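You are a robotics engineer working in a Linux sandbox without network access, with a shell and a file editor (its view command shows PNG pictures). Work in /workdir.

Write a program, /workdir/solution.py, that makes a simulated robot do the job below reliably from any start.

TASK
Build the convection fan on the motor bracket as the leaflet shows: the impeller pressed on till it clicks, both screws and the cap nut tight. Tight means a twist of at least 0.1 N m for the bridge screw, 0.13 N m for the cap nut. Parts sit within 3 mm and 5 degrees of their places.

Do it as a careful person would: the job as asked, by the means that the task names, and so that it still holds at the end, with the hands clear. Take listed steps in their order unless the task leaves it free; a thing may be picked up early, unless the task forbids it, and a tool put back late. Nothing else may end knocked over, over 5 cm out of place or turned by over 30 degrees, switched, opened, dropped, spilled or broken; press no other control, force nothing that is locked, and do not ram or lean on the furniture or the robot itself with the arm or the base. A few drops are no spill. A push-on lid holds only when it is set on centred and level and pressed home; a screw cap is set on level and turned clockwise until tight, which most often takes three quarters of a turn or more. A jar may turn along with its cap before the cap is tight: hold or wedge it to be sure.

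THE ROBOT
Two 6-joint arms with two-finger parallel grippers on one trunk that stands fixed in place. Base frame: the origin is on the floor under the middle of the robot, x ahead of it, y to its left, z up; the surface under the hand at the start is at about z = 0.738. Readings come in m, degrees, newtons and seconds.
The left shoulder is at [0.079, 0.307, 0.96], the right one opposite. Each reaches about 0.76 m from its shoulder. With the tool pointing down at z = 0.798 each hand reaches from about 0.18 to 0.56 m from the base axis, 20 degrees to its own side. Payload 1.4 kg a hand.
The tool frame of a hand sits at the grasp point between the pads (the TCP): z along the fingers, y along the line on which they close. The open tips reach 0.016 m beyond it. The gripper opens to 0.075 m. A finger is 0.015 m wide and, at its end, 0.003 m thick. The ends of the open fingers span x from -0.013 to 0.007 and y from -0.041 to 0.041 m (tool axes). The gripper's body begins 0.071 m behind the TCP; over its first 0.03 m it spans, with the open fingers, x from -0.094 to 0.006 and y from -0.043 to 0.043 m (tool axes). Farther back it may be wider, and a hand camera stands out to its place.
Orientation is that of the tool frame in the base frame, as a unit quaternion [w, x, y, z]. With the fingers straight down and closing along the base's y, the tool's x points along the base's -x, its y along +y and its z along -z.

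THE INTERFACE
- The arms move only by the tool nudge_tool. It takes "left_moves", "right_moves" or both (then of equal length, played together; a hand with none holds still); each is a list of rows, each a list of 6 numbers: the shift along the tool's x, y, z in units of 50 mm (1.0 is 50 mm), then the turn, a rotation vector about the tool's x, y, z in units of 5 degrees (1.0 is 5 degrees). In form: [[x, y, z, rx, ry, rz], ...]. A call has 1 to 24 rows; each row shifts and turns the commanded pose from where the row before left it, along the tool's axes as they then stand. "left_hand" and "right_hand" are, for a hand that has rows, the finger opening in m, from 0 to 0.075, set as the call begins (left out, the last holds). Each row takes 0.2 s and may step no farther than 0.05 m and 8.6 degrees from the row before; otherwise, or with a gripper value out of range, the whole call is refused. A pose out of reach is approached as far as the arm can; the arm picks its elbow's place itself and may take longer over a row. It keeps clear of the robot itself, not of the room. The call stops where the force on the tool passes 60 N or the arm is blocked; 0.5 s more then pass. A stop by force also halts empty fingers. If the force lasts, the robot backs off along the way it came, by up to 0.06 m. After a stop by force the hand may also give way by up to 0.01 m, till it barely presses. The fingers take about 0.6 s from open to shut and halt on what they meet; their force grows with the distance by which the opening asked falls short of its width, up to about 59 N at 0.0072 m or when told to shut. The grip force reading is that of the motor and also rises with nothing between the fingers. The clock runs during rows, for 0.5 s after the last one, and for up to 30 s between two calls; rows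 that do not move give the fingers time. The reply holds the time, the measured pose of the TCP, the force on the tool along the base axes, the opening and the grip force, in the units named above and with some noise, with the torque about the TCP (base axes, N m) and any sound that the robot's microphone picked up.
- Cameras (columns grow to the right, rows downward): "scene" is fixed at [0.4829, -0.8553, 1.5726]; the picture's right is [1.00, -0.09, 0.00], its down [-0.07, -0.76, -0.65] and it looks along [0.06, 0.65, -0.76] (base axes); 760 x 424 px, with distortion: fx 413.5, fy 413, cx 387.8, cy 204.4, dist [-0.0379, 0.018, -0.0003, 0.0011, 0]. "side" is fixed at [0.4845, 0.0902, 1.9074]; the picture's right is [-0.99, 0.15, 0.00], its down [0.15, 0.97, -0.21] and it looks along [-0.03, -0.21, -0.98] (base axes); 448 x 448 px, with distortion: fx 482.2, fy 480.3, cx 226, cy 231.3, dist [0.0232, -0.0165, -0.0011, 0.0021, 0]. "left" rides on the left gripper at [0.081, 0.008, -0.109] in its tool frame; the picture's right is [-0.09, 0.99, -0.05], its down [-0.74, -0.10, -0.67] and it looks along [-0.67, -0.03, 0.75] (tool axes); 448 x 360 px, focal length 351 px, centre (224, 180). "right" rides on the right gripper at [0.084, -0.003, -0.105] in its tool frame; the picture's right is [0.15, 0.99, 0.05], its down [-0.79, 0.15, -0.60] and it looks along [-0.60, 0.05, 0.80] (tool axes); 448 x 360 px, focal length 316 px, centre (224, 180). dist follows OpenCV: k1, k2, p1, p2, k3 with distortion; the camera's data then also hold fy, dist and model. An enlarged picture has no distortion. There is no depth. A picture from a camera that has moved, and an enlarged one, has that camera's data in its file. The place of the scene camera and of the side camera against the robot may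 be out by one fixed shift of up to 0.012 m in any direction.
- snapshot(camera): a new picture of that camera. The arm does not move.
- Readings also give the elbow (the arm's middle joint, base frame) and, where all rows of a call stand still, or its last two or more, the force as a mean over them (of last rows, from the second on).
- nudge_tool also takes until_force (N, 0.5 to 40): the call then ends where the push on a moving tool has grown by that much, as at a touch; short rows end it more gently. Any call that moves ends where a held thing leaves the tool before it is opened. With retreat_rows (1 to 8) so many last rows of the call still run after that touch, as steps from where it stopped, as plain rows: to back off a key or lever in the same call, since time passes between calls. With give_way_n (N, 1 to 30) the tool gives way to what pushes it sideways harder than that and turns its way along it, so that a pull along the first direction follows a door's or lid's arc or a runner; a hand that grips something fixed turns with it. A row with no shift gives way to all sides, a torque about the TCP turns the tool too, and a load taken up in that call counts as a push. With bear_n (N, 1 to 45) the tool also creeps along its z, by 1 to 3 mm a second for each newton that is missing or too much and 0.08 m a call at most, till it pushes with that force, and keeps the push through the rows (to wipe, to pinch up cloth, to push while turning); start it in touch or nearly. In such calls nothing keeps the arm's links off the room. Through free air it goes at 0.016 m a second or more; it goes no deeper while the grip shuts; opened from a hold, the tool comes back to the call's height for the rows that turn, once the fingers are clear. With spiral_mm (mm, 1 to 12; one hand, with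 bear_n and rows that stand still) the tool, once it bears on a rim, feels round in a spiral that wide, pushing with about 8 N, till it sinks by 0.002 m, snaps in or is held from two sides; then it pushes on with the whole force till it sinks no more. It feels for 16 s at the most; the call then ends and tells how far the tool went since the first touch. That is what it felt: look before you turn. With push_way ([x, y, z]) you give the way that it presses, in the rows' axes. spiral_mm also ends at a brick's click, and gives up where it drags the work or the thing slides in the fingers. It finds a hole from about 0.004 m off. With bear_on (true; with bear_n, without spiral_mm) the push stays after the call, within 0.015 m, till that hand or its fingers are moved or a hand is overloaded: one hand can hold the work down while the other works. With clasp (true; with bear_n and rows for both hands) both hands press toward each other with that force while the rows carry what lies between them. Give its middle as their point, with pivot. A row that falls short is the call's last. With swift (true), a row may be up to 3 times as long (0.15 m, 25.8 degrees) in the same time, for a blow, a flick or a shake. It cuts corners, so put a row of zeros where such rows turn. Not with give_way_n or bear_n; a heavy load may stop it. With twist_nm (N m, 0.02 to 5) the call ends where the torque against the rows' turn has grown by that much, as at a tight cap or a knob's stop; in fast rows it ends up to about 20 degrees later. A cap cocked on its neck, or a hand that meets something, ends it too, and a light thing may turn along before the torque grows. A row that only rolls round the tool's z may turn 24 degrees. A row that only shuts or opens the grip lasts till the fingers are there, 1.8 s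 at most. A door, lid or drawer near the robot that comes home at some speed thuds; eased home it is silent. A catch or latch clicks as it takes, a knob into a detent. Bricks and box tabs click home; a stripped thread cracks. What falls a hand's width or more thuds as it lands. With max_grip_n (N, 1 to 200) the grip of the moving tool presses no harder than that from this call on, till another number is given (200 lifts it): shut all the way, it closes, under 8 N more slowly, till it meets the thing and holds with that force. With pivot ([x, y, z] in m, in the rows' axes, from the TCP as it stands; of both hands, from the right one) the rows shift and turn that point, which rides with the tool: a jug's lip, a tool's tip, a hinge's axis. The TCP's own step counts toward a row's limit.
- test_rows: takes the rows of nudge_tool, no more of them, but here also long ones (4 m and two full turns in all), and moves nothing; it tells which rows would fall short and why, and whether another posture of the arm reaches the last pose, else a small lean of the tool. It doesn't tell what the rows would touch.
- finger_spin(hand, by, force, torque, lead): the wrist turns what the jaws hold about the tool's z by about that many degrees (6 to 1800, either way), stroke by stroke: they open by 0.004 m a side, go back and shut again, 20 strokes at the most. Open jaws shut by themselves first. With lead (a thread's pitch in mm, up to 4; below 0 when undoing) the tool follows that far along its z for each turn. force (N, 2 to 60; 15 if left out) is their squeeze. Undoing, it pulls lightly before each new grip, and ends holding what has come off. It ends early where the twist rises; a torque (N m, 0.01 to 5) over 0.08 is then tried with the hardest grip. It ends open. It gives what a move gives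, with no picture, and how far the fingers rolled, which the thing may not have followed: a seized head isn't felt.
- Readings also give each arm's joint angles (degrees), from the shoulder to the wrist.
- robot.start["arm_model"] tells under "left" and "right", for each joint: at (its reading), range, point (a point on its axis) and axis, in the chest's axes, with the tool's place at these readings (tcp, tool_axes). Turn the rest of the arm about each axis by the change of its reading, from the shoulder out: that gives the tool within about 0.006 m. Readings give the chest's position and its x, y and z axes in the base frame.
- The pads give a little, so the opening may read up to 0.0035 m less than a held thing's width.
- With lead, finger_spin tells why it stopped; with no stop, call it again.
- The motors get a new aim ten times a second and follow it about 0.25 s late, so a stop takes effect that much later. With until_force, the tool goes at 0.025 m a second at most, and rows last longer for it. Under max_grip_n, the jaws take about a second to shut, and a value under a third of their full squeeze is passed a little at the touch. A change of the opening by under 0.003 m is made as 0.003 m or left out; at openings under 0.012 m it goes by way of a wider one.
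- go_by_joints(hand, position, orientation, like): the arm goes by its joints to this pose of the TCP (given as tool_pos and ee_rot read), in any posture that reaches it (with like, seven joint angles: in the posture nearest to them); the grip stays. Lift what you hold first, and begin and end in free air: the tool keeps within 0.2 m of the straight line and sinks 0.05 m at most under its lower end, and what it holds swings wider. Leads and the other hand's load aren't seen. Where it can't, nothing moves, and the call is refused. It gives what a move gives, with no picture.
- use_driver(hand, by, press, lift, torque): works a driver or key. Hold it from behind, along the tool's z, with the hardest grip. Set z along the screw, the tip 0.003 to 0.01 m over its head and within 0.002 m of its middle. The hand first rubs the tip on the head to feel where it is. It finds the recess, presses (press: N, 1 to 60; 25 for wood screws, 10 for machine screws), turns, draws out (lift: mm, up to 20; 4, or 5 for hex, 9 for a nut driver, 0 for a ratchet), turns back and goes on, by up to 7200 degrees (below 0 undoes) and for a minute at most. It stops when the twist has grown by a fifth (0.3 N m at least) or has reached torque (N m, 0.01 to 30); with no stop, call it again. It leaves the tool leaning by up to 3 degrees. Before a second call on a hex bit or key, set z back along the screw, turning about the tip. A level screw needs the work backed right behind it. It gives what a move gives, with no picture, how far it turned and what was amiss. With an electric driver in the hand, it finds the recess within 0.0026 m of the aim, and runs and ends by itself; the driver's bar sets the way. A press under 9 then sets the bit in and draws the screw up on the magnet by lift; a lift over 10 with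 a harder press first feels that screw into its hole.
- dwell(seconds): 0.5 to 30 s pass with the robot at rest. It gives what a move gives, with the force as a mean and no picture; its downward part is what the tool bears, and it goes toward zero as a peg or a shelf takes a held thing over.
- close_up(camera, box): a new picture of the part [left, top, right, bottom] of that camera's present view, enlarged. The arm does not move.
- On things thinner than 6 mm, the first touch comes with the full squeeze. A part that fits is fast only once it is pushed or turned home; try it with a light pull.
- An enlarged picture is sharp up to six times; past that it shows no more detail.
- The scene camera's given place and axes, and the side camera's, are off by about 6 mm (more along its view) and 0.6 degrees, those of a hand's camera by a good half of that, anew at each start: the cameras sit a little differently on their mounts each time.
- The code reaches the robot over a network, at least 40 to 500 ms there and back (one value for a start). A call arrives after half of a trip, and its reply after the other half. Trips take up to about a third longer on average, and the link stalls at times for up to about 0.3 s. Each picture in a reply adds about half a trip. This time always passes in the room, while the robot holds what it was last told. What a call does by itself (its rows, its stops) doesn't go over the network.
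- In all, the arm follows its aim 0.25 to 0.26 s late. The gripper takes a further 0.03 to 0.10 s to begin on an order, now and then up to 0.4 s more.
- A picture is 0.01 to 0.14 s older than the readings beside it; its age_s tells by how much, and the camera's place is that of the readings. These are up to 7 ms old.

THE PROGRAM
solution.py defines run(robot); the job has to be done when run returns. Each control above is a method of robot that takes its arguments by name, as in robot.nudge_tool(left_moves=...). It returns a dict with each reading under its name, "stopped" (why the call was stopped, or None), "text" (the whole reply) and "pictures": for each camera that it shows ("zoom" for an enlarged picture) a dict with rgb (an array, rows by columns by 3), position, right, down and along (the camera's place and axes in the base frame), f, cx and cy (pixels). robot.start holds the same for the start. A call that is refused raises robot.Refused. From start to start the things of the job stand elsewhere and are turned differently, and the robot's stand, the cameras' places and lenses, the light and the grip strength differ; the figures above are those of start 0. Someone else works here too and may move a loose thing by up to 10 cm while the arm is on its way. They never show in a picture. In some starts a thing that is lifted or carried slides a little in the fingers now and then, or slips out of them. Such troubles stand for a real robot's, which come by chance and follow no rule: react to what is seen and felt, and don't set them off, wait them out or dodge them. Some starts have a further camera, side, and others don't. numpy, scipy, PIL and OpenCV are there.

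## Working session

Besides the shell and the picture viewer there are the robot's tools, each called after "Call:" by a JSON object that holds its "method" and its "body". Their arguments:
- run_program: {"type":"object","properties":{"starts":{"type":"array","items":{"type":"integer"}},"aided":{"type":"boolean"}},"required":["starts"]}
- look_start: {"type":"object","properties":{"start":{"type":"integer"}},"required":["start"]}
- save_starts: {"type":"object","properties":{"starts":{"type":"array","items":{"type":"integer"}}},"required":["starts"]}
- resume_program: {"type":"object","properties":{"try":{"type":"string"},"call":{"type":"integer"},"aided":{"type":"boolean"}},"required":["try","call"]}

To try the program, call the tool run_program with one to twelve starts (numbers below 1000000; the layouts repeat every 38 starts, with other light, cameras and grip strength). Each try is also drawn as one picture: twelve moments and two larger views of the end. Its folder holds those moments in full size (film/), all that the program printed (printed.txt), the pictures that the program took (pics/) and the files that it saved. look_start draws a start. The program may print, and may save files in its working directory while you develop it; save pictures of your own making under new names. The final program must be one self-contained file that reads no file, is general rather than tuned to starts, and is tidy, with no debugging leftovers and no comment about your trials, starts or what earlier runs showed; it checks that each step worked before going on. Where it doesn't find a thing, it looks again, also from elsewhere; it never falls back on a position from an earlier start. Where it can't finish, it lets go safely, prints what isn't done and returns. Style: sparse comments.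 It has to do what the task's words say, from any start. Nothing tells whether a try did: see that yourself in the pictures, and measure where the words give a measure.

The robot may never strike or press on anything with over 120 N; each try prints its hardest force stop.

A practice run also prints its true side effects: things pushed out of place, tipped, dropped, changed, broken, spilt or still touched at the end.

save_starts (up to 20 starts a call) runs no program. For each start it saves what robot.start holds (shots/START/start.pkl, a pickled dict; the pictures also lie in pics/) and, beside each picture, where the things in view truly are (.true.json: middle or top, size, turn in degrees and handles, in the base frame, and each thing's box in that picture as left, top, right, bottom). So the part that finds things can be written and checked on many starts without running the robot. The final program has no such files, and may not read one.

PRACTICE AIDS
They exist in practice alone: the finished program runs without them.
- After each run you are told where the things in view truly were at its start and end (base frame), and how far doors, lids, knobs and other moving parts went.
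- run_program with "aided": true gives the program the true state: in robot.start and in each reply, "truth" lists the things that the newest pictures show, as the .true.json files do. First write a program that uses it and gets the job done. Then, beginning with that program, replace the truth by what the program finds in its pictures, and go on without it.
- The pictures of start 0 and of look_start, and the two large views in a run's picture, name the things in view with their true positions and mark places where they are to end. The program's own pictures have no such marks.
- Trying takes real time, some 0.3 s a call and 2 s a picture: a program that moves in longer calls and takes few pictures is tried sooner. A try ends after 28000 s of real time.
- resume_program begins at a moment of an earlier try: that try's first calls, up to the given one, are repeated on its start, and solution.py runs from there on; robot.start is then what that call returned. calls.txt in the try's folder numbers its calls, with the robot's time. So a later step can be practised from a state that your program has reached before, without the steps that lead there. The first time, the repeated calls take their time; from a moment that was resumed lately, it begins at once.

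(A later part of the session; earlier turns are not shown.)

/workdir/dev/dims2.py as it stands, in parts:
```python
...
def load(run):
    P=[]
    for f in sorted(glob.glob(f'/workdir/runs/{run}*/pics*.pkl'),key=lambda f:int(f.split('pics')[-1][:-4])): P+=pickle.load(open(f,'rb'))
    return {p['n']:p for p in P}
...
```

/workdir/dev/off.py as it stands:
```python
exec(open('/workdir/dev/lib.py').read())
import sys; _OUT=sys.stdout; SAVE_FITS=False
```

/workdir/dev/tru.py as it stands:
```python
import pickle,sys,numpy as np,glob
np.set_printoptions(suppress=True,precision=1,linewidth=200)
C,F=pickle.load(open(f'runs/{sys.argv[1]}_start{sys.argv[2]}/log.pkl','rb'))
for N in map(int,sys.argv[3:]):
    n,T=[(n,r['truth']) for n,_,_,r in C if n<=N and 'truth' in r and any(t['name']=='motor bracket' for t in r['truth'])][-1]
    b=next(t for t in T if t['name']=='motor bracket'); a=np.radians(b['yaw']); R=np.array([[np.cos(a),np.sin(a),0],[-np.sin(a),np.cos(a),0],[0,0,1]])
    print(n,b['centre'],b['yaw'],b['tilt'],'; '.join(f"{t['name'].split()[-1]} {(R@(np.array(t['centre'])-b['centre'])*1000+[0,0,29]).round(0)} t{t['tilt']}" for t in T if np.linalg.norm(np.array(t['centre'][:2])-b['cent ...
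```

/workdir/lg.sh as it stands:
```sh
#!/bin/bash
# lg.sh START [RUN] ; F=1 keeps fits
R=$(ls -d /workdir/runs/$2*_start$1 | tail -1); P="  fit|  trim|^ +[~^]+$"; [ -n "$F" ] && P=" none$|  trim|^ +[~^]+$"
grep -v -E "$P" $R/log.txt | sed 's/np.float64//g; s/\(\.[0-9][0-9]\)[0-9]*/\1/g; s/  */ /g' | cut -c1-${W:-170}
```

View /workdir/pics/m.png

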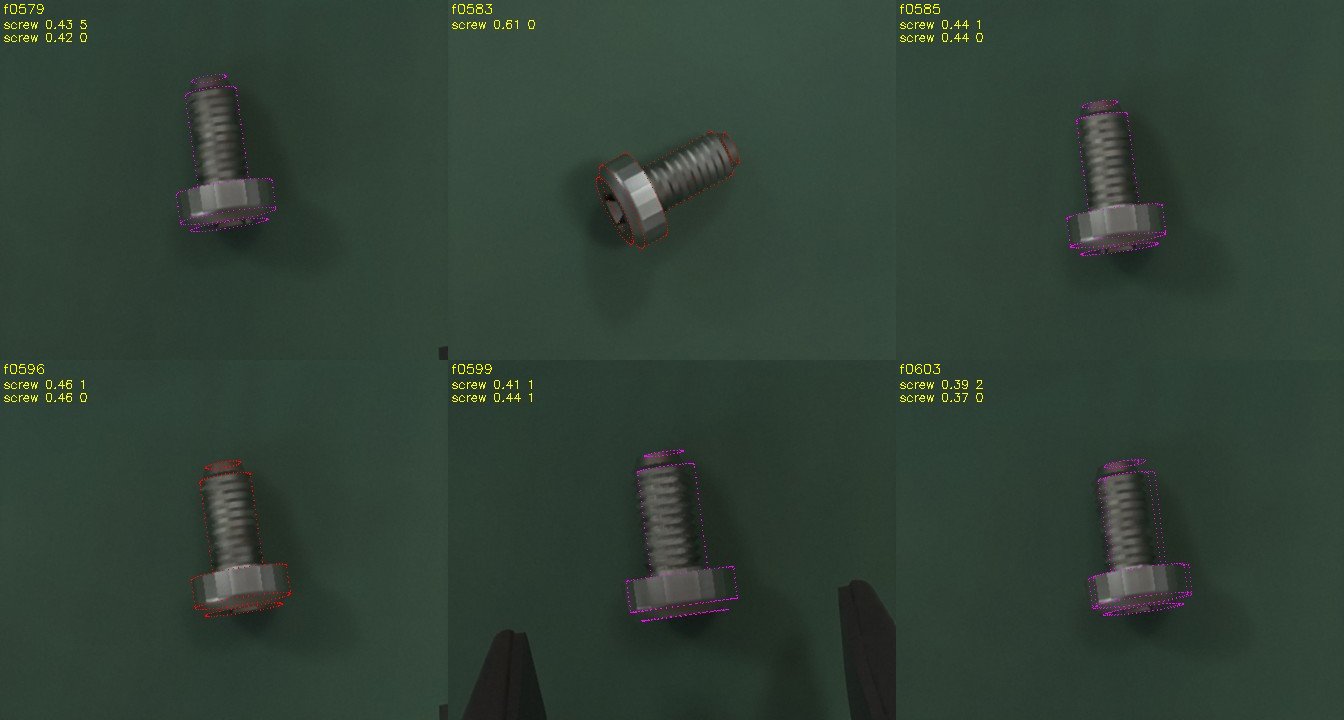

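```bash
cd /workdir && cat src/k_find.py
```

```text
# ---------------------------------------------------------------- finding things

# Where the hands survey from: the bearing toward the middle, the distance, and the tilt, roll and lean of the tool.
LOOKOUTS = [(-35, 0.27, 8, 0, 0), (5, 0.27, 8, 0, 0), (45, 0.27, 8, 0, 0), (45, 0.42, 24, 100, 0), (5, 0.45, 27, 100, 0),
            (5, 0.45, 24, 100, 30), (45, 0.45, 24, 100, 30), (5, 0.45, 27, -100, 0), (-30, 0.42, 24, -100, 0)]
LARGE = ('bracket', 'stator', 'impeller', 'disc')


def attitudes(kind, fallen):
    """How a part may lie on the bench, the usual way first."""
    usual = {'screw': LYING['screw'], 'washer': pose(UP * 0.012)}.get(kind, np.eye(4))
    if not fallen or kind == 'screw':
        return [usual]
    return [usual] + [np.eye(4)] * (kind == 'washer') + [LYING[kind] for _ in range(kind in LYING)]


def probes(kind, eye):
    """Some points of a part that show their tone to an eye in the part's frame, and those tones."""
    shapes, points, tones = DRAWINGS[kind], [], []
    for shape in shapes:
        if shape.solid and shape.tone:
            skin = shape.skin(2 * MM)
            inner = skin - np.clip(0.25 * (skin - skin.mean(0)), -3 * MM, 3 * MM)
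            keep = ~covered(shapes, eye, skin, -0.03 * MM)
            for hole in shapes:
                if isinstance(hole, Round) and not hole.solid and hole.radius > 8 * MM and kind != 'rotor':
                    keep &= norm(skin - hole.centre - UP * hole.high, axis=1) > hole.radius
            points += list(inner[keep])
            tones += [shape.tone] * keep.sum()
    chosen = np.random.default_rng(0).permutation(len(points))[:48]
    return np.array(points)[chosen], np.array(tones)[chosen]


def carve(sights, level):
    """The cells of the space over the bench through which no picture shows the bare bench."""
    clear = np.zeros((56, 400, 200), np.uint8)
    for view, C in sights:
        bare = cv2.erode(cv2.medianBlur(view.tones()['bench'].astype(np.uint8), 3), None)
        lens = np.array([[view.f, 0, view.centre[0]], [0, view.f, view.centre[1]], [0, 0, 1]]) @ inv(C)[:3]
        for k, layer in enumerate(clear):
            plane = np.array([[CELL, 0, CORNER[0]], [0, CELL, CORNER[1]], [0, 0, level + k * CELL], [0, 0, 1]])
            layer |= cv2.warpPerspective(bare, lens @ plane, layer.shape[::-1], flags=cv2.WARP_INVERSE_MAP)
    return clear == 0


def opened(mask, *size):
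    return cv2.morphologyEx(mask.astype(np.uint8), cv2.MORPH_OPEN, np.ones(size, np.uint8))


def filled(shape, outlines):
    mask = np.zeros(shape, np.uint8)
    for points in outlines:
        cv2.fillConvexPoly(mask, cv2.convexHull(points.round().clip(-3000, 3000).astype(np.int32)), 1)
    return mask


def in_reach(points):
    return (points[:, 0] > 0.17) & (np.hypot(points[:, 0] - 0.08, abs(points[:, 1]) - 0.2) < 0.75)


class Finder(Fitter):
    """Surveys the bench and finds parts by their colours and edges."""

    def __init__(self, robot):
        super().__init__(robot)
        self.fresh, self.doubts, self.last_seen = {}, Counter(), {}

    def tone_share(self, view, tones, points, names):
        """The share of points, along the last but one axis, that show their tone."""
        u = view.pixels(apply(inv(view.frame.pose()), points))
        x, y = np.moveaxis(u.round().clip(0, view.size - 1).astype(int), -1, 0)
        names = np.broadcast_to(names, x.shape[-1])
        return sum(tones[name][y[..., names == name], x[..., names == name]].sum(-1) for name in set(names)) / len(names)

    def candidates(self, view, tones, kind, attitude):
        """Poses at which a part could lie, by the colours alone, each with a score."""
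        C, (points, names) = view.frame.pose(), probes(kind, attitude[2, :3])
        points = apply(attitude, points)
        middle = points.mean(0)
        size = norm(points - middle, axis=1).max()
        step = max(2, int(0.3 * min(size, 2.2 * points.std(0)[:2].min()) * view.f / (C[2, 3] - self.level())))
        pixels = np.mgrid[4:view.size[0] - 4:step, 4:view.size[1] - 4:step].reshape(2, -1).T
        rays = np.column_stack([(pixels - view.centre) / view.f, np.ones(len(pixels))]) @ C[:3, :3].T
        spots = C[:3, 3] + rays * (self.level() + middle[2] - C[2, 3]) / np.minimum(rays[:, 2:], -0.05)
        spots, circle = spots[in_reach(spots)], np.column_stack([np.cos(TURNS), np.sin(TURNS), 0 * TURNS])
        spots = spots[self.tone_share(view, tones, spots[:, None] + circle[::2] * 0.4 * size, names[:12]) > 0.2]
        if len(spots):
            spots = spots[~self.hider(view)(apply(inv(C), spots))]
        period = SYMMETRY.get(kind, 0) if abs(attitude[2, 2]) > 0.9 else 2 * np.pi
        turns = np.arange(0, period if period > 3 else 1e-3, 30 * DEG if size < 0.02 else 15 * DEG)
        scores = np.zeros((len(turns), len(spots)))
        for row, turn in zip(scores, turns):
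            offsets = (points - middle) @ rot(UP * turn).T
            row += self.tone_share(view, tones, spots[:, None] + offsets, names)
            row -= 0.6 * self.tone_share(view, tones, spots[:, None] + offsets * 2.4, names)
        bare = self.tone_share(view, tones, spots[:, None] + circle * (1.4 * size + 6 * MM), 'bench')
        score = scores.max(0) + np.minimum(bare - 0.4, 0.3 * (bare - 0.4))
        found = []
        while len(found) < 4 and score.max(initial=0) > 0.42:
            k = score.argmax()
            found.append((score[k], yawed(turns[scores[:, k].argmax()], spots[k]) @ pose(-middle) @ attitude))
            score[norm(spots - spots[k], axis=1) < 1.5 * size] = 0
        return found

    def overlap(self, thing):
        """The share of a thing that would lie within others."""
        points, inside = apply(thing.pose(), 0.75 * thing.skin + 0.25 * thing.middle), 0
        for other in self.things:
            if other is not thing:
                inside += Hull(other.skin / MM).distance(apply(inv(other.pose()), points)) < 0
        return np.mean(inside)

    def likeness(self, view, kind, T):
        """The fit of a part near T, if its edges and its colours are there."""
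        thing = self.add(kind, T, np.zeros(6))
        thing.fix(view.frame, T)
        fit = self.compare(view, thing, thing.doubt(deviations(2 + 50 * thing.size, 3, 1, 5), pivot=thing.middle), np.pi)
        if fit:
            thing.fix(self.top, view.frame.pose() @ fit.T)
            points, names = probes(kind, inv(fit.T)[:3, 3])
            colour = self.tone_share(view, view.tones(), apply(thing.pose(), points), names)
            say('confirm', view.cam, kind, thing.place() / MM, f'{fit.score:.2f} {fit.share:.2f} {fit.count} {colour:.2f} {self.overlap(thing):.2f}'); DBG(view, thing, fit)
            if not (fit.good(0.55) and fit.share > 0.7 and (colour > 0.55 or kind in LARGE) and self.overlap(thing) < 0.2):
                fit = None
        self.forget(thing)
        return fit

    def confirm(self, camera, kind, T):
        """Takes an enlarged picture of a candidate, and adds the part in the attitude that matches best."""
        thing = self.add(kind, T, np.zeros(6))
        centre, crowded = thing.place(thing.middle), self.overlap(thing) > 0.4
        self.forget(thing)
        view = None if crowded else self.zoom(camera, centre, 1.3 * thing.size + 0.01)
        found = []
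        for attitude in attitudes(kind, kind in self.last_seen) if view else []:
            ray, middle = centre - view.frame.place(), apply(attitude, thing.middle)
            spot = centre + ray * (self.level() + middle[2] - centre[2]) / ray[2]
            fit = self.likeness(view, kind, pose(spot - middle) @ attitude)
            found += [(fit, attitude)] if fit else []
        if found:
            fit, attitude = max(found, key=lambda pair: pair[0].score - 0.003 * pair[0].strain)
            T = view.frame.pose() @ fit.T @ inv(attitude)
            thing = self.add(kind, yawed(yaw_of(T), [*T[:2, 3], self.level()]) @ attitude,
                             deviations(100, 4 if kind in self.last_seen else 0.1, 0.1, 20))
            self.take(view, thing, fit)
            self.unchart(thing)
            self.fresh[thing] = camera if camera in self.fixed else None
            say('FOUND', kind, thing.place(thing.middle) / MM, round(thing.pose()[2, 2], 1), tr(kind))
            if kind == 'washer' and attitude[2, 3] and not self.known('rest'):
                self.fresh[self.add('rest', pose([*thing.place()[:2], self.level()]), deviations(4, 0.1, 0.1, 5))] = None

    def unchart(self, thing):
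        """A part that was missed at first may stand in the map as clutter."""
        points = thing.points()
        near = cKDTree(points[:, :2]).query(self.clutter[:, :2])[0] < 0.012
        if self.shore is not None and thing.kind not in self.last_seen:
            self.clutter = self.clutter[~near]

    def known(self, kind):
        return [thing for thing in self.things if thing.kind == kind]

    def missing(self):
        return PARTS - Counter(thing.kind for thing in self.things)

    def spot(self, camera, view):
        """Looks for all missing parts in a picture."""
        outlines = [view.pixels(apply(inv(view.frame.pose()) @ thing.pose(), shape.skin(5 * MM)))
                    for thing in self.things for shape in thing.shapes if shape.solid and thing.kind != 'rest']
        known = cv2.dilate(filled(view.rgb.shape[:2], [u for u in outlines if view.inside(u, -20).any()]), None) > 0
        tones = {tone: mask | known if tone == 'bench' else mask & ~known for tone, mask in view.tones().items()}
        for kind in [kind for kind in self.missing() if all(self.blur(view, twin) < 0.012 for twin in self.known(kind))]:
            found = [entry for attitude in attitudes(kind, kind == 'rotor' and kind in self.last_seen)
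                     for entry in self.candidates(view, tones, kind, attitude)]
            for score, T in sorted(found, key=lambda entry: -entry[0])[:self.missing()[kind] + 2]:
                if self.missing()[kind]:
                    say('cand', kind, T[:3, 3] / MM, round(score, 2))
                    self.confirm(camera, kind, T)

    def shows(self, view, thing):
        points = apply(inv(view.frame.pose()) @ thing.pose(), thing.skin[::1 + len(thing.skin) // 60])
        return np.mean(view.inside(view.pixels(points), 8) & ~self.hider(view, thing)(points))

    def blur(self, view, thing):
        return np.trace(self.belief.relation(view.frame, thing)[1][:3, :3]) ** 0.5

    def scan(self, camera, view):
        """Gets its bearings from the large known things, checks fresh finds from this side, and looks for more."""
        large = [thing for thing in self.things if thing.size > 0.025 and thing.kind != 'rest' and self.shows(view, thing) > 0.4]
        for thing in sorted(large, key=lambda thing: -thing.size):
            self.measure(view, thing, least=0.55)
        for thing in [thing for thing in self.things if self.fresh.get(thing, camera) != camera]:
            if self.shows(view, thing) < 0.7 or self.blur(view, thing) > 0.015:
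                continue
            close = self.zoom(camera, thing.place(thing.middle), 1.3 * thing.size + 0.01)
            if self.measure(close, thing, thing.doubt(deviations(1, 0, 0, 3), pivot=thing.middle), 0.5, np.pi):
                del self.fresh[thing]
            elif self.shows(view, thing) > 0.9:
                say('unconfirmed', thing.kind, camera)
                self.doubts[thing] += 1
                if self.doubts[thing] > 2:
                    self.forget(thing)
        for first, second in itertools.combinations(self.things, 2):
            if first.kind == second.kind and norm(first.place(first.middle) - second.place(second.middle)) < 8 * MM:
                self.forget(second)
        self.spot(camera, view)

    def visit(self, arm, inward, radius, tilt, roll, lean):
        heading = inward * arm.mirror * DEG
        axes = hand_axes(heading, tilt * DEG, lean * arm.mirror * DEG) @ rot(UP * roll * arm.mirror * DEG)
        self.travel(arm, pose(arm.base + rot(UP * heading) @ [radius, 0, 0.085 if roll else 0.06], axes), 0.075)

    def fixed_views(self, points, radius):
        for arm in self.arms:
            self.park(arm)
        for camera, point in itertools.product(self.fixed, points):
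            view = self.zoom(camera, np.array([*point[:2], self.level()]), radius)
            if view:
                yield camera, view

    def close_views(self, points):
        for point in points:
            arm = self.peer(np.array([*point[:2], self.level()]))
            if arm:
                yield arm.side, self.shoot(arm.side)

    def wide_views(self):
        for arm in self.arms:
            yield from self.fixed_views([(0.5, -0.1), (0.5, 0.2), (0.5, -0.4)], 0.2)
            for stop in LOOKOUTS:
                with suppress(Blocked):
                    self.visit(arm, *stop)
                    view = self.shoot(arm.side)
                    self.measure_fingers(arm, view)
                    yield arm.side, view

    def search(self, kind, thorough=True):
        """Looks for one more part of a kind: where it was last and, if thorough, all over the bench."""
        count, near = len(self.known(kind)), [self.last_seen[kind]] if kind in self.last_seen else []
        grid = [(x, y) for y in np.arange(-0.54, 0.5, 0.14) for x in (0.28, 0.45, 0.62) if self.inland(np.array([x + 0.05, y]))]
        tours = [self.close_views(near * 2), self.fixed_views(near, 0.16)]
        if thorough:
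            tours += [self.wide_views()] * len(near) + [self.close_views(grid)]
        say('SEARCH', kind, near, thorough, tr(kind))
        for camera, view in itertools.chain(*tours):
            self.scan(camera, view)
            if len(self.known(kind)) > count:
                return True
        return False

    def regain(self):
        """Finds where the fan stands, after something may have pushed it. Tells whether it was seen."""
        near = next((arm for arm in self.arms if not arm.parked), None)
        for shift in (4, 25):
            hands = (arm.side for arm in self.vantages(near, self.mounted['bracket'].place()))
            if any(self.review(camera, shift) for camera in itertools.chain(hands, self.fixed)):
                return True
        return False

    def register(self, view, C):
        """The pose, near C, from which an earlier picture shows the things where they are now known to be."""
        kept = self.belief.x.copy(), self.belief.P.copy()
        self.belief.P *= 0.01
        view.frame = Frame(self.belief, None, C, deviations(3, 3, 0.4, 0.4))
        for thing in sorted(self.things, key=lambda thing: -thing.size):
            if self.shows(view, thing) > 0.5:
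                self.measure(view, thing, least=0.55)
        C = view.frame.pose()
        self.belief.x, self.belief.P = kept
        return C

    def chart(self, solid):
        """Maps the bench's outline, and all that stands on it besides the parts."""
        _, labels, stats, _ = cv2.connectedComponentsWithStats(opened(~solid[0], 5, 5))
        top = filled(labels.shape, [np.argwhere(labels == 1 + stats[1:, cv2.CC_STAT_AREA].argmax())[:, ::-1]])
        self.shore = cv2.distanceTransform(top, cv2.DIST_L2, 5) * CELL
        known = cv2.dilate(filled(top.shape, [cells(thing.points()) for thing in self.things]), None)
        foot = solid[0] & (self.shore > 2 * CELL) & (known == 0)
        leaflets = opened(foot, 5, 5) & cv2.dilate(opened(foot, 41, 13), np.ones((9, 25), np.uint8))
        heights = opened(foot & (leaflets == 0), 3, 3) * np.maximum(solid.cumprod(0).sum(0), 61 * (
            (solid[32:54].mean(0) > 0.9) & solid[:15].all(0)))  # a driver's handle stands out over its shaft
        heights = np.where(leaflets, np.minimum(1.9 * leaflets.cumsum(1), 66), heights)  # leaflets lean back
        x, y = np.meshgrid(*(CORNER[k] + CELL * np.arange(top.shape[1 - k]) for k in (0, 1)))
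        beyond = cv2.distanceTransform(1 - top, cv2.DIST_L2, 5) * CELL
        heights[(abs(beyond - 0.06) < CELL / 2) & (y < -0.4) & (x > 0.4)] = 50  # the next table
        body = np.arange(67)[:, None, None] < heights
        k, j, i = np.nonzero(body & ~binary_erosion(body, border_value=1))
        points = np.column_stack([x[j, i], y[j, i], self.level() + (k + 0.5) * CELL])
        self.clutter = points[in_reach(points)]

    def survey(self):
        sights, arms = [], {arm.side: arm for arm in self.arms}
        for arm in self.arms:
            arm.relax()
        for camera, view in self.wide_views():
            self.scan(camera, view)
            sights.append((view, arms.get(camera), arms[camera].q if camera in arms else None))
        for frame in [self.top] + self.known('bracket'):  # from here on, the map is held to these two
            now = self.belief.x[frame.own]
            self.belief.learn(lambda: self.belief.x[frame.own] - now, frame.own, np.diag(deviations(0.2, 0.2, 1, 0.2) ** -2))
        self.chart(carve([(view, self.register(view, arm.pose(q) @ arm.camera.local() if arm else view.frame.pose()))
                          for view, arm, q in sights], self.level()))
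```

```bash
cd /workdir && cat src/h_space.py src/i_plan.py
```

```text
# ---------------------------------------------------------------- free space

FAR = 0.025


class Blocked(Trouble):
    """No way has room enough."""


def body_distance(points, base):
    shelf = np.maximum(points[:, 0] - 0.18, points[:, 2] - 0.86)
    return np.minimum(shelf, norm(points[:, :2] - base[:2], axis=1) - 0.09)


def awkwardness(q, leeway=0.0):
    room = slack(q) / DEG + leeway
    return np.inf if room < 3 else 0.15 * max(0, 9 - room) + 0.15 * q[5] ** 2 + 0.8 * q[4] ** 2


def tightness(room, wanted=6 * MM):
    return np.inf if room < 1.2 * MM else 6 * max(0, 1 - room / wanted) ** 2


class Space:
    """What an arm has to keep clear of."""

    def __init__(self, bench, arm, without=(), extra=()):
        self.arm, self.level = arm, bench.level()
        things = [thing for thing in bench.things if thing not in without and thing is not arm.held]
        arms = [arm.partner.surface(arm.partner.q)] if arm.partner.busy else []
        self.points = np.vstack([bench.clutter, *extra, *arms] + [thing.points() for thing in things])
        self.tree = cKDTree(self.points)

    def near(self, T, floor=-np.inf):
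        """The points near the hand and above a floor, in the tool's frame."""
        p = apply(inv(T), self.points)
        return p[(abs(p - (0, 0, -0.09)) < (0.145, 0.09, 0.135)).all(1) & (self.points[:, 2] > floor)]

    def hand_room(self, T, width, floor=-np.inf):
        corners = apply(T, self.arm.corners)
        return np.concatenate([*self.arm.distance(self.near(T, floor), width), corners[:, 2] - self.level - 3 * MM,
                               body_distance(corners, self.arm.base), [FAR]]).min()

    def link_room(self, q):
        centres, radii = self.arm.balls(q)
        return (np.minimum(self.tree.query(centres, distance_upper_bound=0.1)[0], centres[:, 2] - self.level) - radii)[:-3].min()

    def room(self, q, width):
        T = self.arm.pose(q)
        tips = apply(T, [(0, width / 2, 0.016), (0, -width / 2, 0.016)])
        room = min(self.hand_room(T, width), self.link_room(q), tips[:, 2].min() - self.level)
        if self.arm.held:
            load = apply(T @ self.arm.held.local(), self.arm.held.skin[::1 + len(self.arm.held.skin) // 250])
            room = min(room, self.tree.query(load, distance_upper_bound=FAR)[0].min(),
                       load[:, 2].min() - self.level, body_distance(load, self.arm.base).min())
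        return room

    def raised(self, q, height):
        """Stops on the way straight up to a height."""
        T = forward(q, self.arm.base)
        rises = np.linspace(0, height - T[2, 3], 1 + max(0, int(np.ceil((height - T[2, 3]) / 0.055))))[1:]
        return [np.clip(inverse(pose(UP * rise) @ T, self.arm.base), LOWEST + 3 * DEG, HIGHEST - 3 * DEG) for rise in rises]

    def detours(self, start, goal):
        yield []
        low = min(forward(q, self.arm.base)[2, 3] for q in (start, goal))
        for rise in (0.03, 0.06, 0.09, 0.12, 0.15, 0.19, 0.24):
            yield self.raised(start, low + rise) + self.raised(goal, low + rise)[::-1]
        for height, rise in itertools.product((0.2, 0.28), (0.05, 0.12, 0.2)):
            hub = inverse(pose([0.3, 0, self.level + height], hand_axes(0, 15 * DEG)), self.arm.base * UP)
            hubs = [np.concatenate([q[:1], hub[1:5], q[5:] / 2]) for q in (start, goal)]
            yield self.raised(start, low + rise) + hubs + self.raised(goal, low + rise)[::-1]

    def steps(self, stops):
        route = []
        for a, b in zip(stops, stops[1:]):
            x = untwist(inv(forward(a, self.arm.base)) @ forward(b, self.arm.base))
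            n = int(np.ceil(max(norm(x[:3]) / 0.028, norm(x[3:]) / (7 * DEG), abs(b - a).max() / (8 * DEG)) - 1e-6))
            route += [a + (b - a) * (k + 1) / n for k in range(n)]
        before = ([stops[0]] * 2 + route)[-2]
        return route[:-1] + [before + (stops[-1] - before) * share for share in (0.6, 0.9, 1)]

    def soundings(self, route, width):
        """Places along a route with the room at each; the less room, the closer together."""
        room = 0
        for a, b in zip([self.arm.q] + route, route):
            x = untwist(inv(forward(a, self.arm.base)) @ forward(b, self.arm.base))
            length, share = norm(x[:3]) + 0.06 * norm(x[3:]) + 1e-9, 0
            while share < 1:
                share = min(1, share + (max(room, 0) + 5 * MM) / length)
                q = a + share * (b - a)
                room = self.room(q, width)
                yield self.arm.pose(q)[:3, 3], room

    def route(self, goal, width):
        """Joint readings that lead to the goal by the lowest way that has room."""
        ends = [(self.arm.pose(q)[:3, 3], self.room(q, width)) for q in (self.arm.q, goal)]
        least = min(4 * MM, min(room for _, room in ends) - 2 * MM)
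        best, best_lack = None, np.inf
        for detour in self.detours(self.arm.q, goal):
            route, lack = self.steps([self.arm.q, *detour, goal]), 0
            for place, room in self.soundings(route, width):
                wanted = min(0.02, *(end_room - 2 * MM + 0.2 * norm(place - end) for end, end_room in ends))
                lack = max(lack, wanted - room) if room > least else np.inf
                if lack >= best_lack - MM:
                    break
            else:
                best, best_lack = route, lack
            if best_lack < MM:
                break
        if best is None:
            raise Blocked(f'the {self.arm.side} arm finds no free way')
        return best



# ---------------------------------------------------------------- planning

PAD, TIP = UP * 10.5 * MM, UP * 16.3 * MM
TILTS = np.array([-32, -25, -18, -9, 0, 8, 16, 24, 32, 39, 45, 50, 53, 56]) * DEG
TURNS = np.arange(24) * 15 * DEG
RELEASE = 7 * MM
HOPELESS = 14.0


def upright(T):
    return T[2, 2] > 0.9


def tips(T, width):
    """The height of the lowest corner of the fingertips."""
    return apply(T, [(x, side * (width / 2 + 2.7 * MM), TIP[2]) for x in (-5.1 * MM, 6 * MM) for side in (1, -1)])[:, 2].min()


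def closing_ways(kind, T):
    """The styles of grip for a part at T, each with a bearing along which the jaws close."""
    if kind in KEYED:
        return [(style, bearing(T[:3, style.axis]) + style.turn + turn) for style in GRIPS[kind] for turn in TURNS[::12]]
    if abs(T[2, 2]) > 0.9:
        return list(itertools.product(GRIPS[kind], yaw_of(T) + (TURNS[::4] if kind == 'disc' else TURNS)))
    length = SKINS[kind][:, 2].max() / MM
    if kind == 'rotor':
        more = [style._replace(lean=lean * DEG, cost=style.cost + 0.5) for style in GRIPS[kind][:2] for lean in (-28, 28)]
    else:
        more = [Style(0, length / 2, length, 0, 1.5, axis=2)]
    return [(style, bearing(T[:3, 2]) + turn) for style in GRIPS[kind] + more for turn in TURNS[6 * (style.axis != 2)::12]]


class Hold:
    """One way for an arm to take a thing that stands at T."""
    blind, tries = False, 0

    def __init__(self, space, thing, T, style, way, tilt):
        self.space, self.arm, self.thing, self.style, self.tilt = space, space.arm, thing, style, tilt
        self.spot, self.width = rot(UP * style.turn) @ [style.x, 0, style.z] * MM, style.width * MM
        pad = apply(T, self.spot)
        bottom = T[2, 3] + (style.floor * MM if upright(T) else (thing.skin @ T[2, :3]).min() - 1.3 * MM)
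        self.tool = pose(pad, rot(T[:3, 2] * style.lean) @ hand_axes(way - np.pi / 2, tilt)) @ pose(-PAD)
        self.tool[2, 3] += max(0, bottom + 2.5 * MM - tips(self.tool, self.width))
        self.floor, self.grip = tips(self.tool, self.width) - 0.8 * MM, inv(T) @ self.tool
        self.key = (self.arm.side, style, tilt, *self.grip[2, :3].round(1),
                    round(wrap(way - yaw_of(T) + 1), 2) * (SYMMETRY.get(thing.kind, 0) > 3))
        self.cost = style.cost + 0.5 * (tilt / (45 * DEG)) ** 2
        self.checked, self.room, self.opening, self.back = False, 0, None, None

    def check(self):
        """Adds what reach and room cost, and settles the opening and the way in."""
        if not self.checked:
            self.checked = True
            q = self.arm.joints(self.tool)
            self.cost += awkwardness(q)
            if self.cost < np.inf:
                self.room = min(self.clearance(), self.space.link_room(q))
                self.cost += tightness(self.room)
        return self.cost

    def clearance(self):
        own = apply(inv(self.grip), self.thing.skin)
        wide = own[(abs(own[:, 1]) > self.width / 2 + 1.5 * MM) & (apply(self.tool, own)[:, 2] > self.floor)]
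        room = min(self.space.hand_room(self.tool, self.width, self.floor), self.arm.distance(own, 0)[1].min() + 2 * MM)
        if room < MM:
            return room
        points = np.vstack([wide, self.space.near(self.tool, self.floor)])
        gaps = np.array([2.5, 4, 6, 9]) * MM
        rooms = np.minimum.accumulate([self.arm.distance(points, self.width + 2 * gap)[0].min(initial=FAR) for gap in gaps])
        best = np.minimum(rooms, gaps).argmax()
        self.opening = self.width + 2 * gaps[best]
        ways = []
        for back in (-self.tool[:3, 2], (UP - self.tool[:3, 2]) / 2, UP):
            if slack(self.arm.joints(pose(back * 0.045) @ self.tool)) > DEG:
                ways.append((min(self.space.hand_room(pose(back * d) @ self.tool, self.opening, self.floor)
                                 for d in (0.008, 0.018, 0.03, 0.045)), back))
                if ways[-1][0] > min(rooms[best], 6 * MM):
                    break
        way_room, self.back = max(ways, key=lambda way: way[0], default=(0, None))
        return min(room, rooms[best], gaps[best] + MM, way_room)


class Target:
    """Poses at any of which a thing is to end, coming down from `rise` above; it may be let go `short` of them."""

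    def __init__(self, poses, rise=0.03, easy_tilt=np.pi, short=0.0):
        self.poses, self.rise, self.easy_tilt, self.short, self.costs = poses, rise, easy_tilt, short, {}

    def best(self, space, grip, width, leeway=0.0):
        """The cost, the pose and the height of release that suit a thing held in this way."""
        tilt = (angle_between((self.poses[0] @ grip)[:3, 2], -UP) / self.easy_tilt) ** 2
        best, options = (np.inf, None, 0), []

        def cramp(room):
            return tightness(room + leeway * MM, 4 * MM) + 70 * max(0.012 - room, 0)
        for T in self.poses if tilt < HOPELESS and abs((self.poses[0] @ grip)[2, 1]) < 0.6 else []:
            cost = awkwardness(space.arm.joints(pose(UP * self.rise) @ T @ grip), leeway)
            if cost < np.inf:
                options.append(((cost + awkwardness(space.arm.joints(T @ grip), leeway)) / 2 + tilt, T))
        for cost, T in sorted(options, key=lambda option: option[0]):
            room = space.link_room(space.arm.joints(T @ grip))
            heights = [*np.arange(self.rise, self.short, -0.015), *np.linspace(self.short, 0, int(self.short / 0.003) + 1)]
            for height in heights:
                if cost + cramp(room) >= best[0]:
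                    break
                tool = pose(UP * height) @ T @ grip
                floor = tips(tool, width) + MM
                room = min(room, space.hand_room(tool, width, floor), space.hand_room(tool, width + RELEASE, floor))
                total = cost + cramp(room) + 100 * height
                if height <= self.short and total < best[0]:
                    best = total, T, height
        return best

    def cost(self, hold):
        if hold.key not in self.costs:
            self.costs[hold.key] = self.best(hold.space, hold.grip, hold.width)[0]
        return self.costs[hold.key]


class Plan:
    """Works out how to take one thing to a target."""

    def __init__(self, bench, thing, target, without=(), extra=()):
        self.bench, self.thing, self.target = bench, thing, target
        self.spaces = {arm: Space(bench, arm, (thing, *without), extra) for arm in bench.arms}

    def holds(self, T):
        holds = []
        for arm, space in self.spaces.items():
            reach = norm((apply(T, self.thing.middle) - arm.base)[:2])
            for (style, way), tilt in itertools.product(closing_ways(self.thing.kind, T), TILTS):
                roll = wrap(way - np.pi / 2 - bearing(T[:3, 3] - arm.base))
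                if abs(roll) < 125 * DEG and reach < 0.57 + (0.3 * np.sin(tilt) - 0.04) * np.cos(roll) + 0.2 * abs(style.lean):
                    hold = Hold(space, self.thing, T, style, way, tilt)
                    hold.cost += 0.1 * roll ** 2 + 2 * sum(
                        norm(untwist(inv(tool) @ hold.tool) / deviations(20, 20, 25, 25)) < 1 for tool in self.bench.failed)
                    holds.append(hold)
        return holds

    def direct(self, T, limit=np.inf):
        """The cheapest hold that takes the thing from T to the target, with its cost."""
        best = None
        onward = [(hold, self.target.cost(hold)) for hold in self.holds(T) if hold.cost < limit]
        for hold, cost in sorted(onward, key=lambda pair: pair[0].cost + pair[1]):
            if hold.cost + cost + 0.15 >= limit:
                break
            if hold.check() + cost < limit:
                best, limit = hold, hold.cost + cost
        return (limit, best) if best else (np.inf, None)

    def some_holds(self):
        """A few good and unlike holds for the thing as it stands."""
        chosen = []
        for hold in sorted(self.holds(self.thing.pose()), key=Hold.check):
            like = [other for other in chosen if other.arm is hold.arm]
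            if hold.cost < np.inf and len(like) < 6 and all(
                    norm(untwist(inv(other.tool) @ hold.tool)[3:]) > (22 if upright(self.thing.pose()) else 12) * DEG
                    for other in like):
                chosen.append(hold)
        return chosen

    def resting(self):
        """The attitudes in which the thing may be laid down."""
        T, kind = self.thing.pose(), self.thing.kind
        if kind in LYING and (kind == 'screw' or abs(T[2, 2]) < 0.7):
            return [np.eye(4)] * (kind in RINGS) + [LYING[kind]]
        return [np.eye(4)]

    def spots(self, later, builder):
        """Free places on the bench, the handiest first, each with a cost."""
        grid = np.array(list(itertools.product(np.arange(0.24, 0.68, 0.01), np.arange(-0.6, 0.6, 0.01))))
        radius = norm((self.thing.skin - self.thing.middle) @ self.resting()[-1][:2, :3].T, axis=1).max()
        room = cKDTree(np.vstack([plan.spaces[builder].points[:, :2] for plan in (self, later)])).query(grid)[0] - radius
        edge = self.bench.inland(grid) - radius
        cost = (15 * np.maximum(abs(norm(grid - builder.base[:2], axis=1) - 0.37) - 0.06, 0)
                + 50 * np.maximum(0.04 - room, 0) + 30 * np.maximum(0.04 - edge, 0)
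                + norm(grid - self.thing.place()[:2], axis=1))
        cost[(room < 0.008) | (edge < 0.003)] = np.inf
        while cost.min() < np.inf:
            k = cost.argmin()
            yield cost[k], np.append(grid[k], self.bench.level())
            cost[norm(grid - grid[k], axis=1) < 0.035] = np.inf

    def halfway(self, holds, later, builder, limit=np.inf):
        """The cheapest hold and resting pose from which a later plan gets the thing on, with the whole cost."""
        best, tried = (limit, None, None), 0
        for spot_cost, spot in itertools.islice(self.spots(later, builder), 200 if holds else 0):
            if tried >= (8 if best[0] < HOPELESS else 25) or spot_cost + holds[0].cost > best[0]:
                break
            reached = False
            for attitude in self.resting():
                centred = pose(-apply(attitude, self.thing.middle) * [1, 1, 0]) @ attitude
                poses = [yawed(turn, spot) @ centred for turn in TURNS]
                alike = SYMMETRY.get(self.thing.kind, 0) < 3 and upright(attitude)
                for group in [poses] if alike else [[T] for T in poses[::2]]:
                    down = Target(group)
                    cost, hold = min(((hold.cost + down.cost(hold) + spot_cost, hold) for hold in holds),
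                                     key=lambda pair: pair[0])
                    reached |= cost < np.inf
                    T = down.best(hold.space, hold.grip, hold.width)[1] if cost < best[0] else None
                    if T is not None:
                        cost += min(later.direct(T, best[0] - cost)[0], HOPELESS + 3 * spot_cost)
                        if cost < best[0]:
                            best = cost, hold, T
            tried += reached
        return best
```

```bash
cd /workdir && W=170 ./lg.sh 7 037 | awk -F'[# ]' '$2>=975 && $2<=1030' | grep -v CHECKP | head -40; python3 dev/tru.py 037 7 960 992 1100 | cut -c1-900; cat det.sh dev/det.py | head -40
```

```text
#975 slid 0.0 [-0.99 0.23 0.75] [0.8, -0.5, 1.6] T(1,-0,99 y-168 t0)
#976 press 8 [-0.54 -0.09 0.53] [-0.7, -0.3, 3.6] T(1,-0,99 y-168 t0)
#977 press 14 [-0.33 -0.63 -0.47] [-1.7, -0.3, 7.9] T(1,-0,99 y-168 t0)
#978 press 20 [-0.44 -0.24 -1.37] [0.2, -1.2, 16.1] T(1,-0,99 y-168 t0)
#979 press 26 [-0.16 -0.99 -2.19] [0.1, 0.4, 22.1] T(1,-0,99 y-168 t0)
#980 press 32 [-1.75 -1.35 -4.6 ] [-0.8, -0.8, 27.4] T(1,-0,98 y-168 t0)
#981 REPLY nudge_tool None ['heard: snap']
#981 press 38 [ -2.47 -2.61 -10.41] [0.4, -0.2, 34.0] T(1,-0,97 y-168 t0)
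#987 seated True [-0. 0.54 97.4 ] [0.17 0.35] T(0,0,98 y-168 t0)
#987 PLAN washer 2.55
#987 PICK washer [555.65 -27.33 756.62] right tilt 24.0 room 10.00 cost 1.33 Style(x=0, z=2, width=22, floor=-1.5, cost=1, axis=None, turn=0, lean=0) q [ 30.71 72.17 -53.
#990 TROUBLE the washer is not where it should be [([456, -23, 750], 68.0, 180)]
#991 SEARCH washer [array([ 0.56, -0.03, 0.76])] False [([456, -23, 750], 68.0, 180)]
#998 cand washer [450.62 -13.03 756.85] 0.46
#999 confirm left washer [449.65 -13.9 756.01] 0.40 0.57 73 0.58 0.24
#999 confirm left washer [452.89 -19.22 744.64] 0.95 0.32 40 0.58 0.00
#1002 cand washer [453.92 -18.79 756.85] 0.57
#1003 confirm side washer [452.01 -19.52 755.91] 0.60 1.00 82 0.50 0.24
#1003 confirm side washer [454.23 -20.79 744.35] 0.96 0.41 34 0.46 0.00
#1003 SEARCH washer [array([ 0.56, -0.03, 0.76])] True [([456, -23, 750], 68.0, 180)]
#1006 cand washer [458.06 -21.12 756.85] 0.55
#1007 confirm right washer [455.22 -22. 755.6 ] 0.52 0.69 80 0.52 0.24
#1007 confirm right washer [453.94 -20.58 744.9 ] 0.90 0.48 54 0.54 0.00
#1013 cand washer [453.92 -18.8 756.85] 0.57
#1014 confirm side washer [451.99 -19.53 755.87] 0.62 1.00 82 0.50 0.24
#1014 confirm side washer [454.21 -20.81 744.33] 0.96 0.40 33 0.42 0.00
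#1018 cand washer [453.28 -18.32 756.85] 0.54
#1019 confirm side washer [451.87 -19.5 756.16] 0.61 1.00 83 0.42 0.24
#1019 confirm side washer [454.13 -20.77 744.58] 0.93 0.41 34 0.46 0.00
#1025 cand washer [455.72 -6.44 756.85] 0.42
#1026 confirm left washer [459.33 -4.91 757.76] 0.30 0.80 94 0.31 0.00
#1026 confirm left washer [455.15 -21.17 742.73] 0.96 0.30 35 0.62 0.00
#1030 cand washer [450.5 -20.64 756.85] 0.48
960 [0.43, -0.094, 0.777] 117.0 0 spacer [-25.   1.  15.] t0; spacer [-25.   1.  49.] t0; spacer [27. -0. 15.] t0; spacer [25. -1. 49.] t0; rotor [ 0.  0. 67.] t0; stator [17. -1. 37.] t0; bush [ 0.  0. 48.] t0; bridge [-0. -1. 59.] t0; disc [ 0.  0. 79.] t2; collar [ 0.  0. 91.] t2; washer [ 51. -55.   2.] t180; screw [26.  0. 59.] t0; screw [-26.  -0.  59.] t0
992 [0.43, -0.094, 0.777] 117.0 0 spacer [-25.   1.  15.] t0; spacer [-25.   1.  49.] t0; spacer [27. -0. 15.] t0; spacer [25. -1. 49.] t0; rotor [ 0.  0. 67.] t0; stator [17. -1. 37.] t0; bush [ 0.  0. 48.] t0; bridge [-0. -1. 59.] t0; disc [ 0.  0. 79.] t1; collar [ 0.  0. 91.] t1; washer [ 51. -55.   2.] t180; screw [26.  0. 59.] t0; screw [-26.  -0.  59.] t0; impeller [  0.   0. 107.] t0
1100 [0.43, -0.094, 0.777] 117.0 0 spacer [-25.   1.  15.] t0; spacer [-25.   1.  49.] t0; spacer [27. -0. 15.] t0; spacer [25. -1. 49.] t0; rotor [ 0.  0. 67.] t0; stator [17. -1. 37.] t0; bush [ 0.  0. 48.] t0; bridge [-0. -1. 59.] t0; disc [ 0.  0. 79.] t1; collar [ 0.  0. 91.] t1; washer [ 51. -55.   2.] t180; screw [26.  0. 59.] t0; screw [-26.  -0.  59.] t0; impeller [  0.   0. 107.] t0
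cd /workdir; ./build.sh; export OMP_NUM_THREADS=1 OPENBLAS_NUM_THREADS=1; python3 dev/det.py 0 2 4 5 > /tmp/a 2>&1 & python3 dev/det.py 6 7 9 12 > /tmp/b 2>&1; wait; cat /tmp/a /tmp/b
python3 -c "
import cv2,numpy as np; cv2.imwrite('pics/m.png',np.vstack([cv2.imread('/tmp/m0.png'),cv2.imread('/tmp/m6.png')]))"
exec(open('/workdir/dev/off.py').read()); exec(open('/workdir/dev/fake.py').read())
KEEP=False; Arm.relax=lambda s:0; Builder.search=lambda s,*k:0; LOG=[]
def say(*a): LOG.append(a)
IM=[]
def DBG(v,t,f):
    im=draw(v,[(t.shapes,f.T,(0,0,255),None)],2); u=v.pixels(apply(f.T,t.middle))*2; r=int(v.f*2*(t.size*1.6+.004)/f.T[2,3]); LOG[-1]+=(cv2.resize(cv2.getRectSubPix(im,(2*r,2*r),tuple(u)),(160,160),interpolation=cv2.INTER_AREA),)
for n in map(int,sys.argv[1:]):
    R=Fake(n); B=Builder(R); t0=_time.time(); LOG.clear()
    lev=np.mean([t['centre'][2]-t['size'][2]/2 for t in R.truth if NAMES[t['name']] not in('washer','screw')])
    TP=[(NAMES[t['name']],true_pose(t,lev)) for t in R.truth]; TP+=[('rest',T) for k,T in TP if k=='washer']
    def err(k,p): return min(norm((T[:3,3]-p)[:2]) for kk,T in TP if kk==k)
    B.park=lambda a:0; B.visit=lambda a,*st:R.goto(B,R.stops[12*(a.side=='right')+[0,1,2,3,4,7,8,10,11][LOOKOUTS.index(st)]])
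    for A in B.arms: A.read(R.O[0]['replies'][A.side=='right'])
    S=B.survey(); B.robot=None; del B.park,B.visit
    for A in B.arms: A.robot=None

    _P(open(f'/tmp/sv{n}.pkl','wb')).dump((B,S,TP,lev))
    print(n,'fresh',[t.kind for t in B.fresh],[a[1:] for a in LOG if a[0]=='unconfirmed'])
    print(n,'end',dict(B.missing()),R.n,round(_time.time()-t0),'level',(B.level()-lev)/MM,[(t.kind,round(err(t.kind,t.place())/MM)) for t in B.things if err(t.kind,t.place())>.012])
    for a,b in zip(LOG,LOG[1:]):
        if b[0]=='confirm':
            e=err(b[2],b[3]*MM); sc=float(b[4].split()[0])
            if (e<.03 and (sc<.6 or float(b[4].split()[3])<.6)) or (e>=.03 and sc>.46): cv2.putText(b[5],f'{n} {b[1]} {b[2]}',(2,12),0,.4,(0,255,255) if e<.03 else (255,0,255)); cv2.putText(b[5],b[4].replace('0.','.'),(2,155),0,.4,(255,255,255)); IM.append(b[5])
IM=IM[:36]; IM+=[IM[0]*0]*(-len(IM)%12); cv2.imwrite(f'/tmp/m{sys.argv[1]}.png',np.vstack([np.hstack(IM[k:k+12]) for k in range(0,len(IM),12)]))
```

```bash
cd /workdir && cat > dev/trace.py <<'E'
import pickle,sys,numpy as np
C,F=pickle.load(open(f'runs/{sys.argv[1]}_start{sys.argv[2]}/log.pkl','rb'))
for name in sys.argv[3:]:
    last=None
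    for n,_,_,r in C:
        T=[t for t in r.get('truth',[]) if name in t['name']]
        if T:
            if last is None or any(min(np.linalg.norm(np.array(t['centre'])-l['centre']) for l in last)>.006 for t in T):
                print(name,'after',ln if last else 0,'at',n,[(t['centre'],t['yaw'],t['tilt']) for t in T]); last=T
            ln=n
E
python3 dev/trace.py 037 7 washer bracket; W=150 ./lg.sh 7 037 | grep -E "PICK|SET DOWN|TROUBLE|site|FOUND" | sed 's/Style.*//' | sed -n '17,40p'
```

```text
washer after 0 at 1 [([0.557, -0.029, 0.764], 107.0, 0)]
washer after 216 at 217 [([0.428, -0.035, 0.758], 32.0, 90)]
washer after 222 at 223 [([0.431, -0.027, 0.758], 35.0, 97)]
washer after 225 at 226 [([0.446, -0.025, 0.75], 69.0, 180)]
washer after 787 at 788 [([0.452, -0.024, 0.75], 69.0, 180)]
bracket after 0 at 1 [([0.65, -0.097, 0.777], 68.0, 0)]
bracket after 215 at 216 [([0.638, -0.101, 0.781], 71.0, 3)]
bracket after 216 at 217 [([0.422, -0.111, 0.797], 122.0, 3)]
bracket after 222 at 223 [([0.422, -0.103, 0.789], 123.0, 7)]
bracket after 225 at 226 [([0.423, -0.097, 0.777], 122.0, 0)]
bracket after 839 at 840 [([0.429, -0.095, 0.777], 118.0, 0)]
#96 FOUND rotor [723.92 122.42 799.74] 1.0 [([729, 117, 807], 14.0, 0)]
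#144 site 8.83 [inf, inf] [ 0.42 -0.1 ] 118.5 right True
#144 PICK disc [419.51 -82.55 744.86] right tilt 0.0 room 10.00 cost 0.00 
#154 SET DOWN disc [ 440.05 -300.03 744.84] 1.0 q [-0.24 46.81 -0.96 44.45 -0.91 -3.49]
#165 site 7.83 [inf, inf] [ 0.42 -0.1 ] 118.5 right True
#165 PICK collar [365.89 -95.97 744.63] right tilt 0.0 room 7.13 cost 0.00 
#175 SET DOWN collar [ 350. -190. 744.84] 1.0 q [19.68 34.91 21.44 34.27 -0.79 1.19]
#186 site 6.83 [inf, inf] [ 0.42 -0.1 ] 118.5 right True
#186 PICK long spacer [ 379.17 -132.48 744.66] right tilt 0.0 room 10.00 cost 0.00 
#196 SET DOWN long spacer [ 370. -330. 744.84] 1.0 q [-6.64 34.9 20.8 35.08 -0.82 5.1 ]
#206 site 5.83 [inf, inf] [ 0.42 -0.1 ] 118.5 right True
#206 PICK bracket [649.21 -95.72 744.41] right tilt 39.0 room 10.00 cost 0.60 
#216 SET DOWN bracket [ 420.32 -104.26 744.84] 0.99 q [ 17.45 41.98 8.74 36.8 -40.45 -89.13]
#218 TROUBLE the bracket is not where it should be [([422, -111, 797], 122.0, 3)]
#220 SET DOWN bracket [ 420.32 -104.26 744.84] 0.99 q [ 17.22 42.01 8.88 36.58 -40.49 -89.29]
#228 site 4.55 [inf, (4.55)] [ 0.42 -0.1 ] 121.12 right False
#230 PICK long spacer [ 368.97 -331.23 744.85] right tilt 0.0 room 10.00 cost 0.00 
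#256 PICK long spacer [475.04 3.01 744.68] right tilt 8.0 room 10.00 cost 0.14 
#291 PICK rotor [728.01 119.16 744.74] left tilt 56.0 room 10.00 cost 0.78 
#302 TROUBLE the rotor is not where it should be [([422, -103, 870], -40.0, 1)]
#306 SET DOWN rotor [ 350. -320. 744.84] 1.0 q [-65.29 68.85 -39.04 5.29 -4.63 -6.62]
#319 PICK rotor [ 352.68 -323.12 744.84] right tilt 0.0 room 10.00 cost 0.00 
#346 PICK stator [505.76 126.3 744.41] left tilt 24.0 room 10.00 cost 0.68 
#383 PICK short spacer [ 472.23 -226.04 744.6 ] right tilt 0.0 room 10.00 cost 0.00 
```

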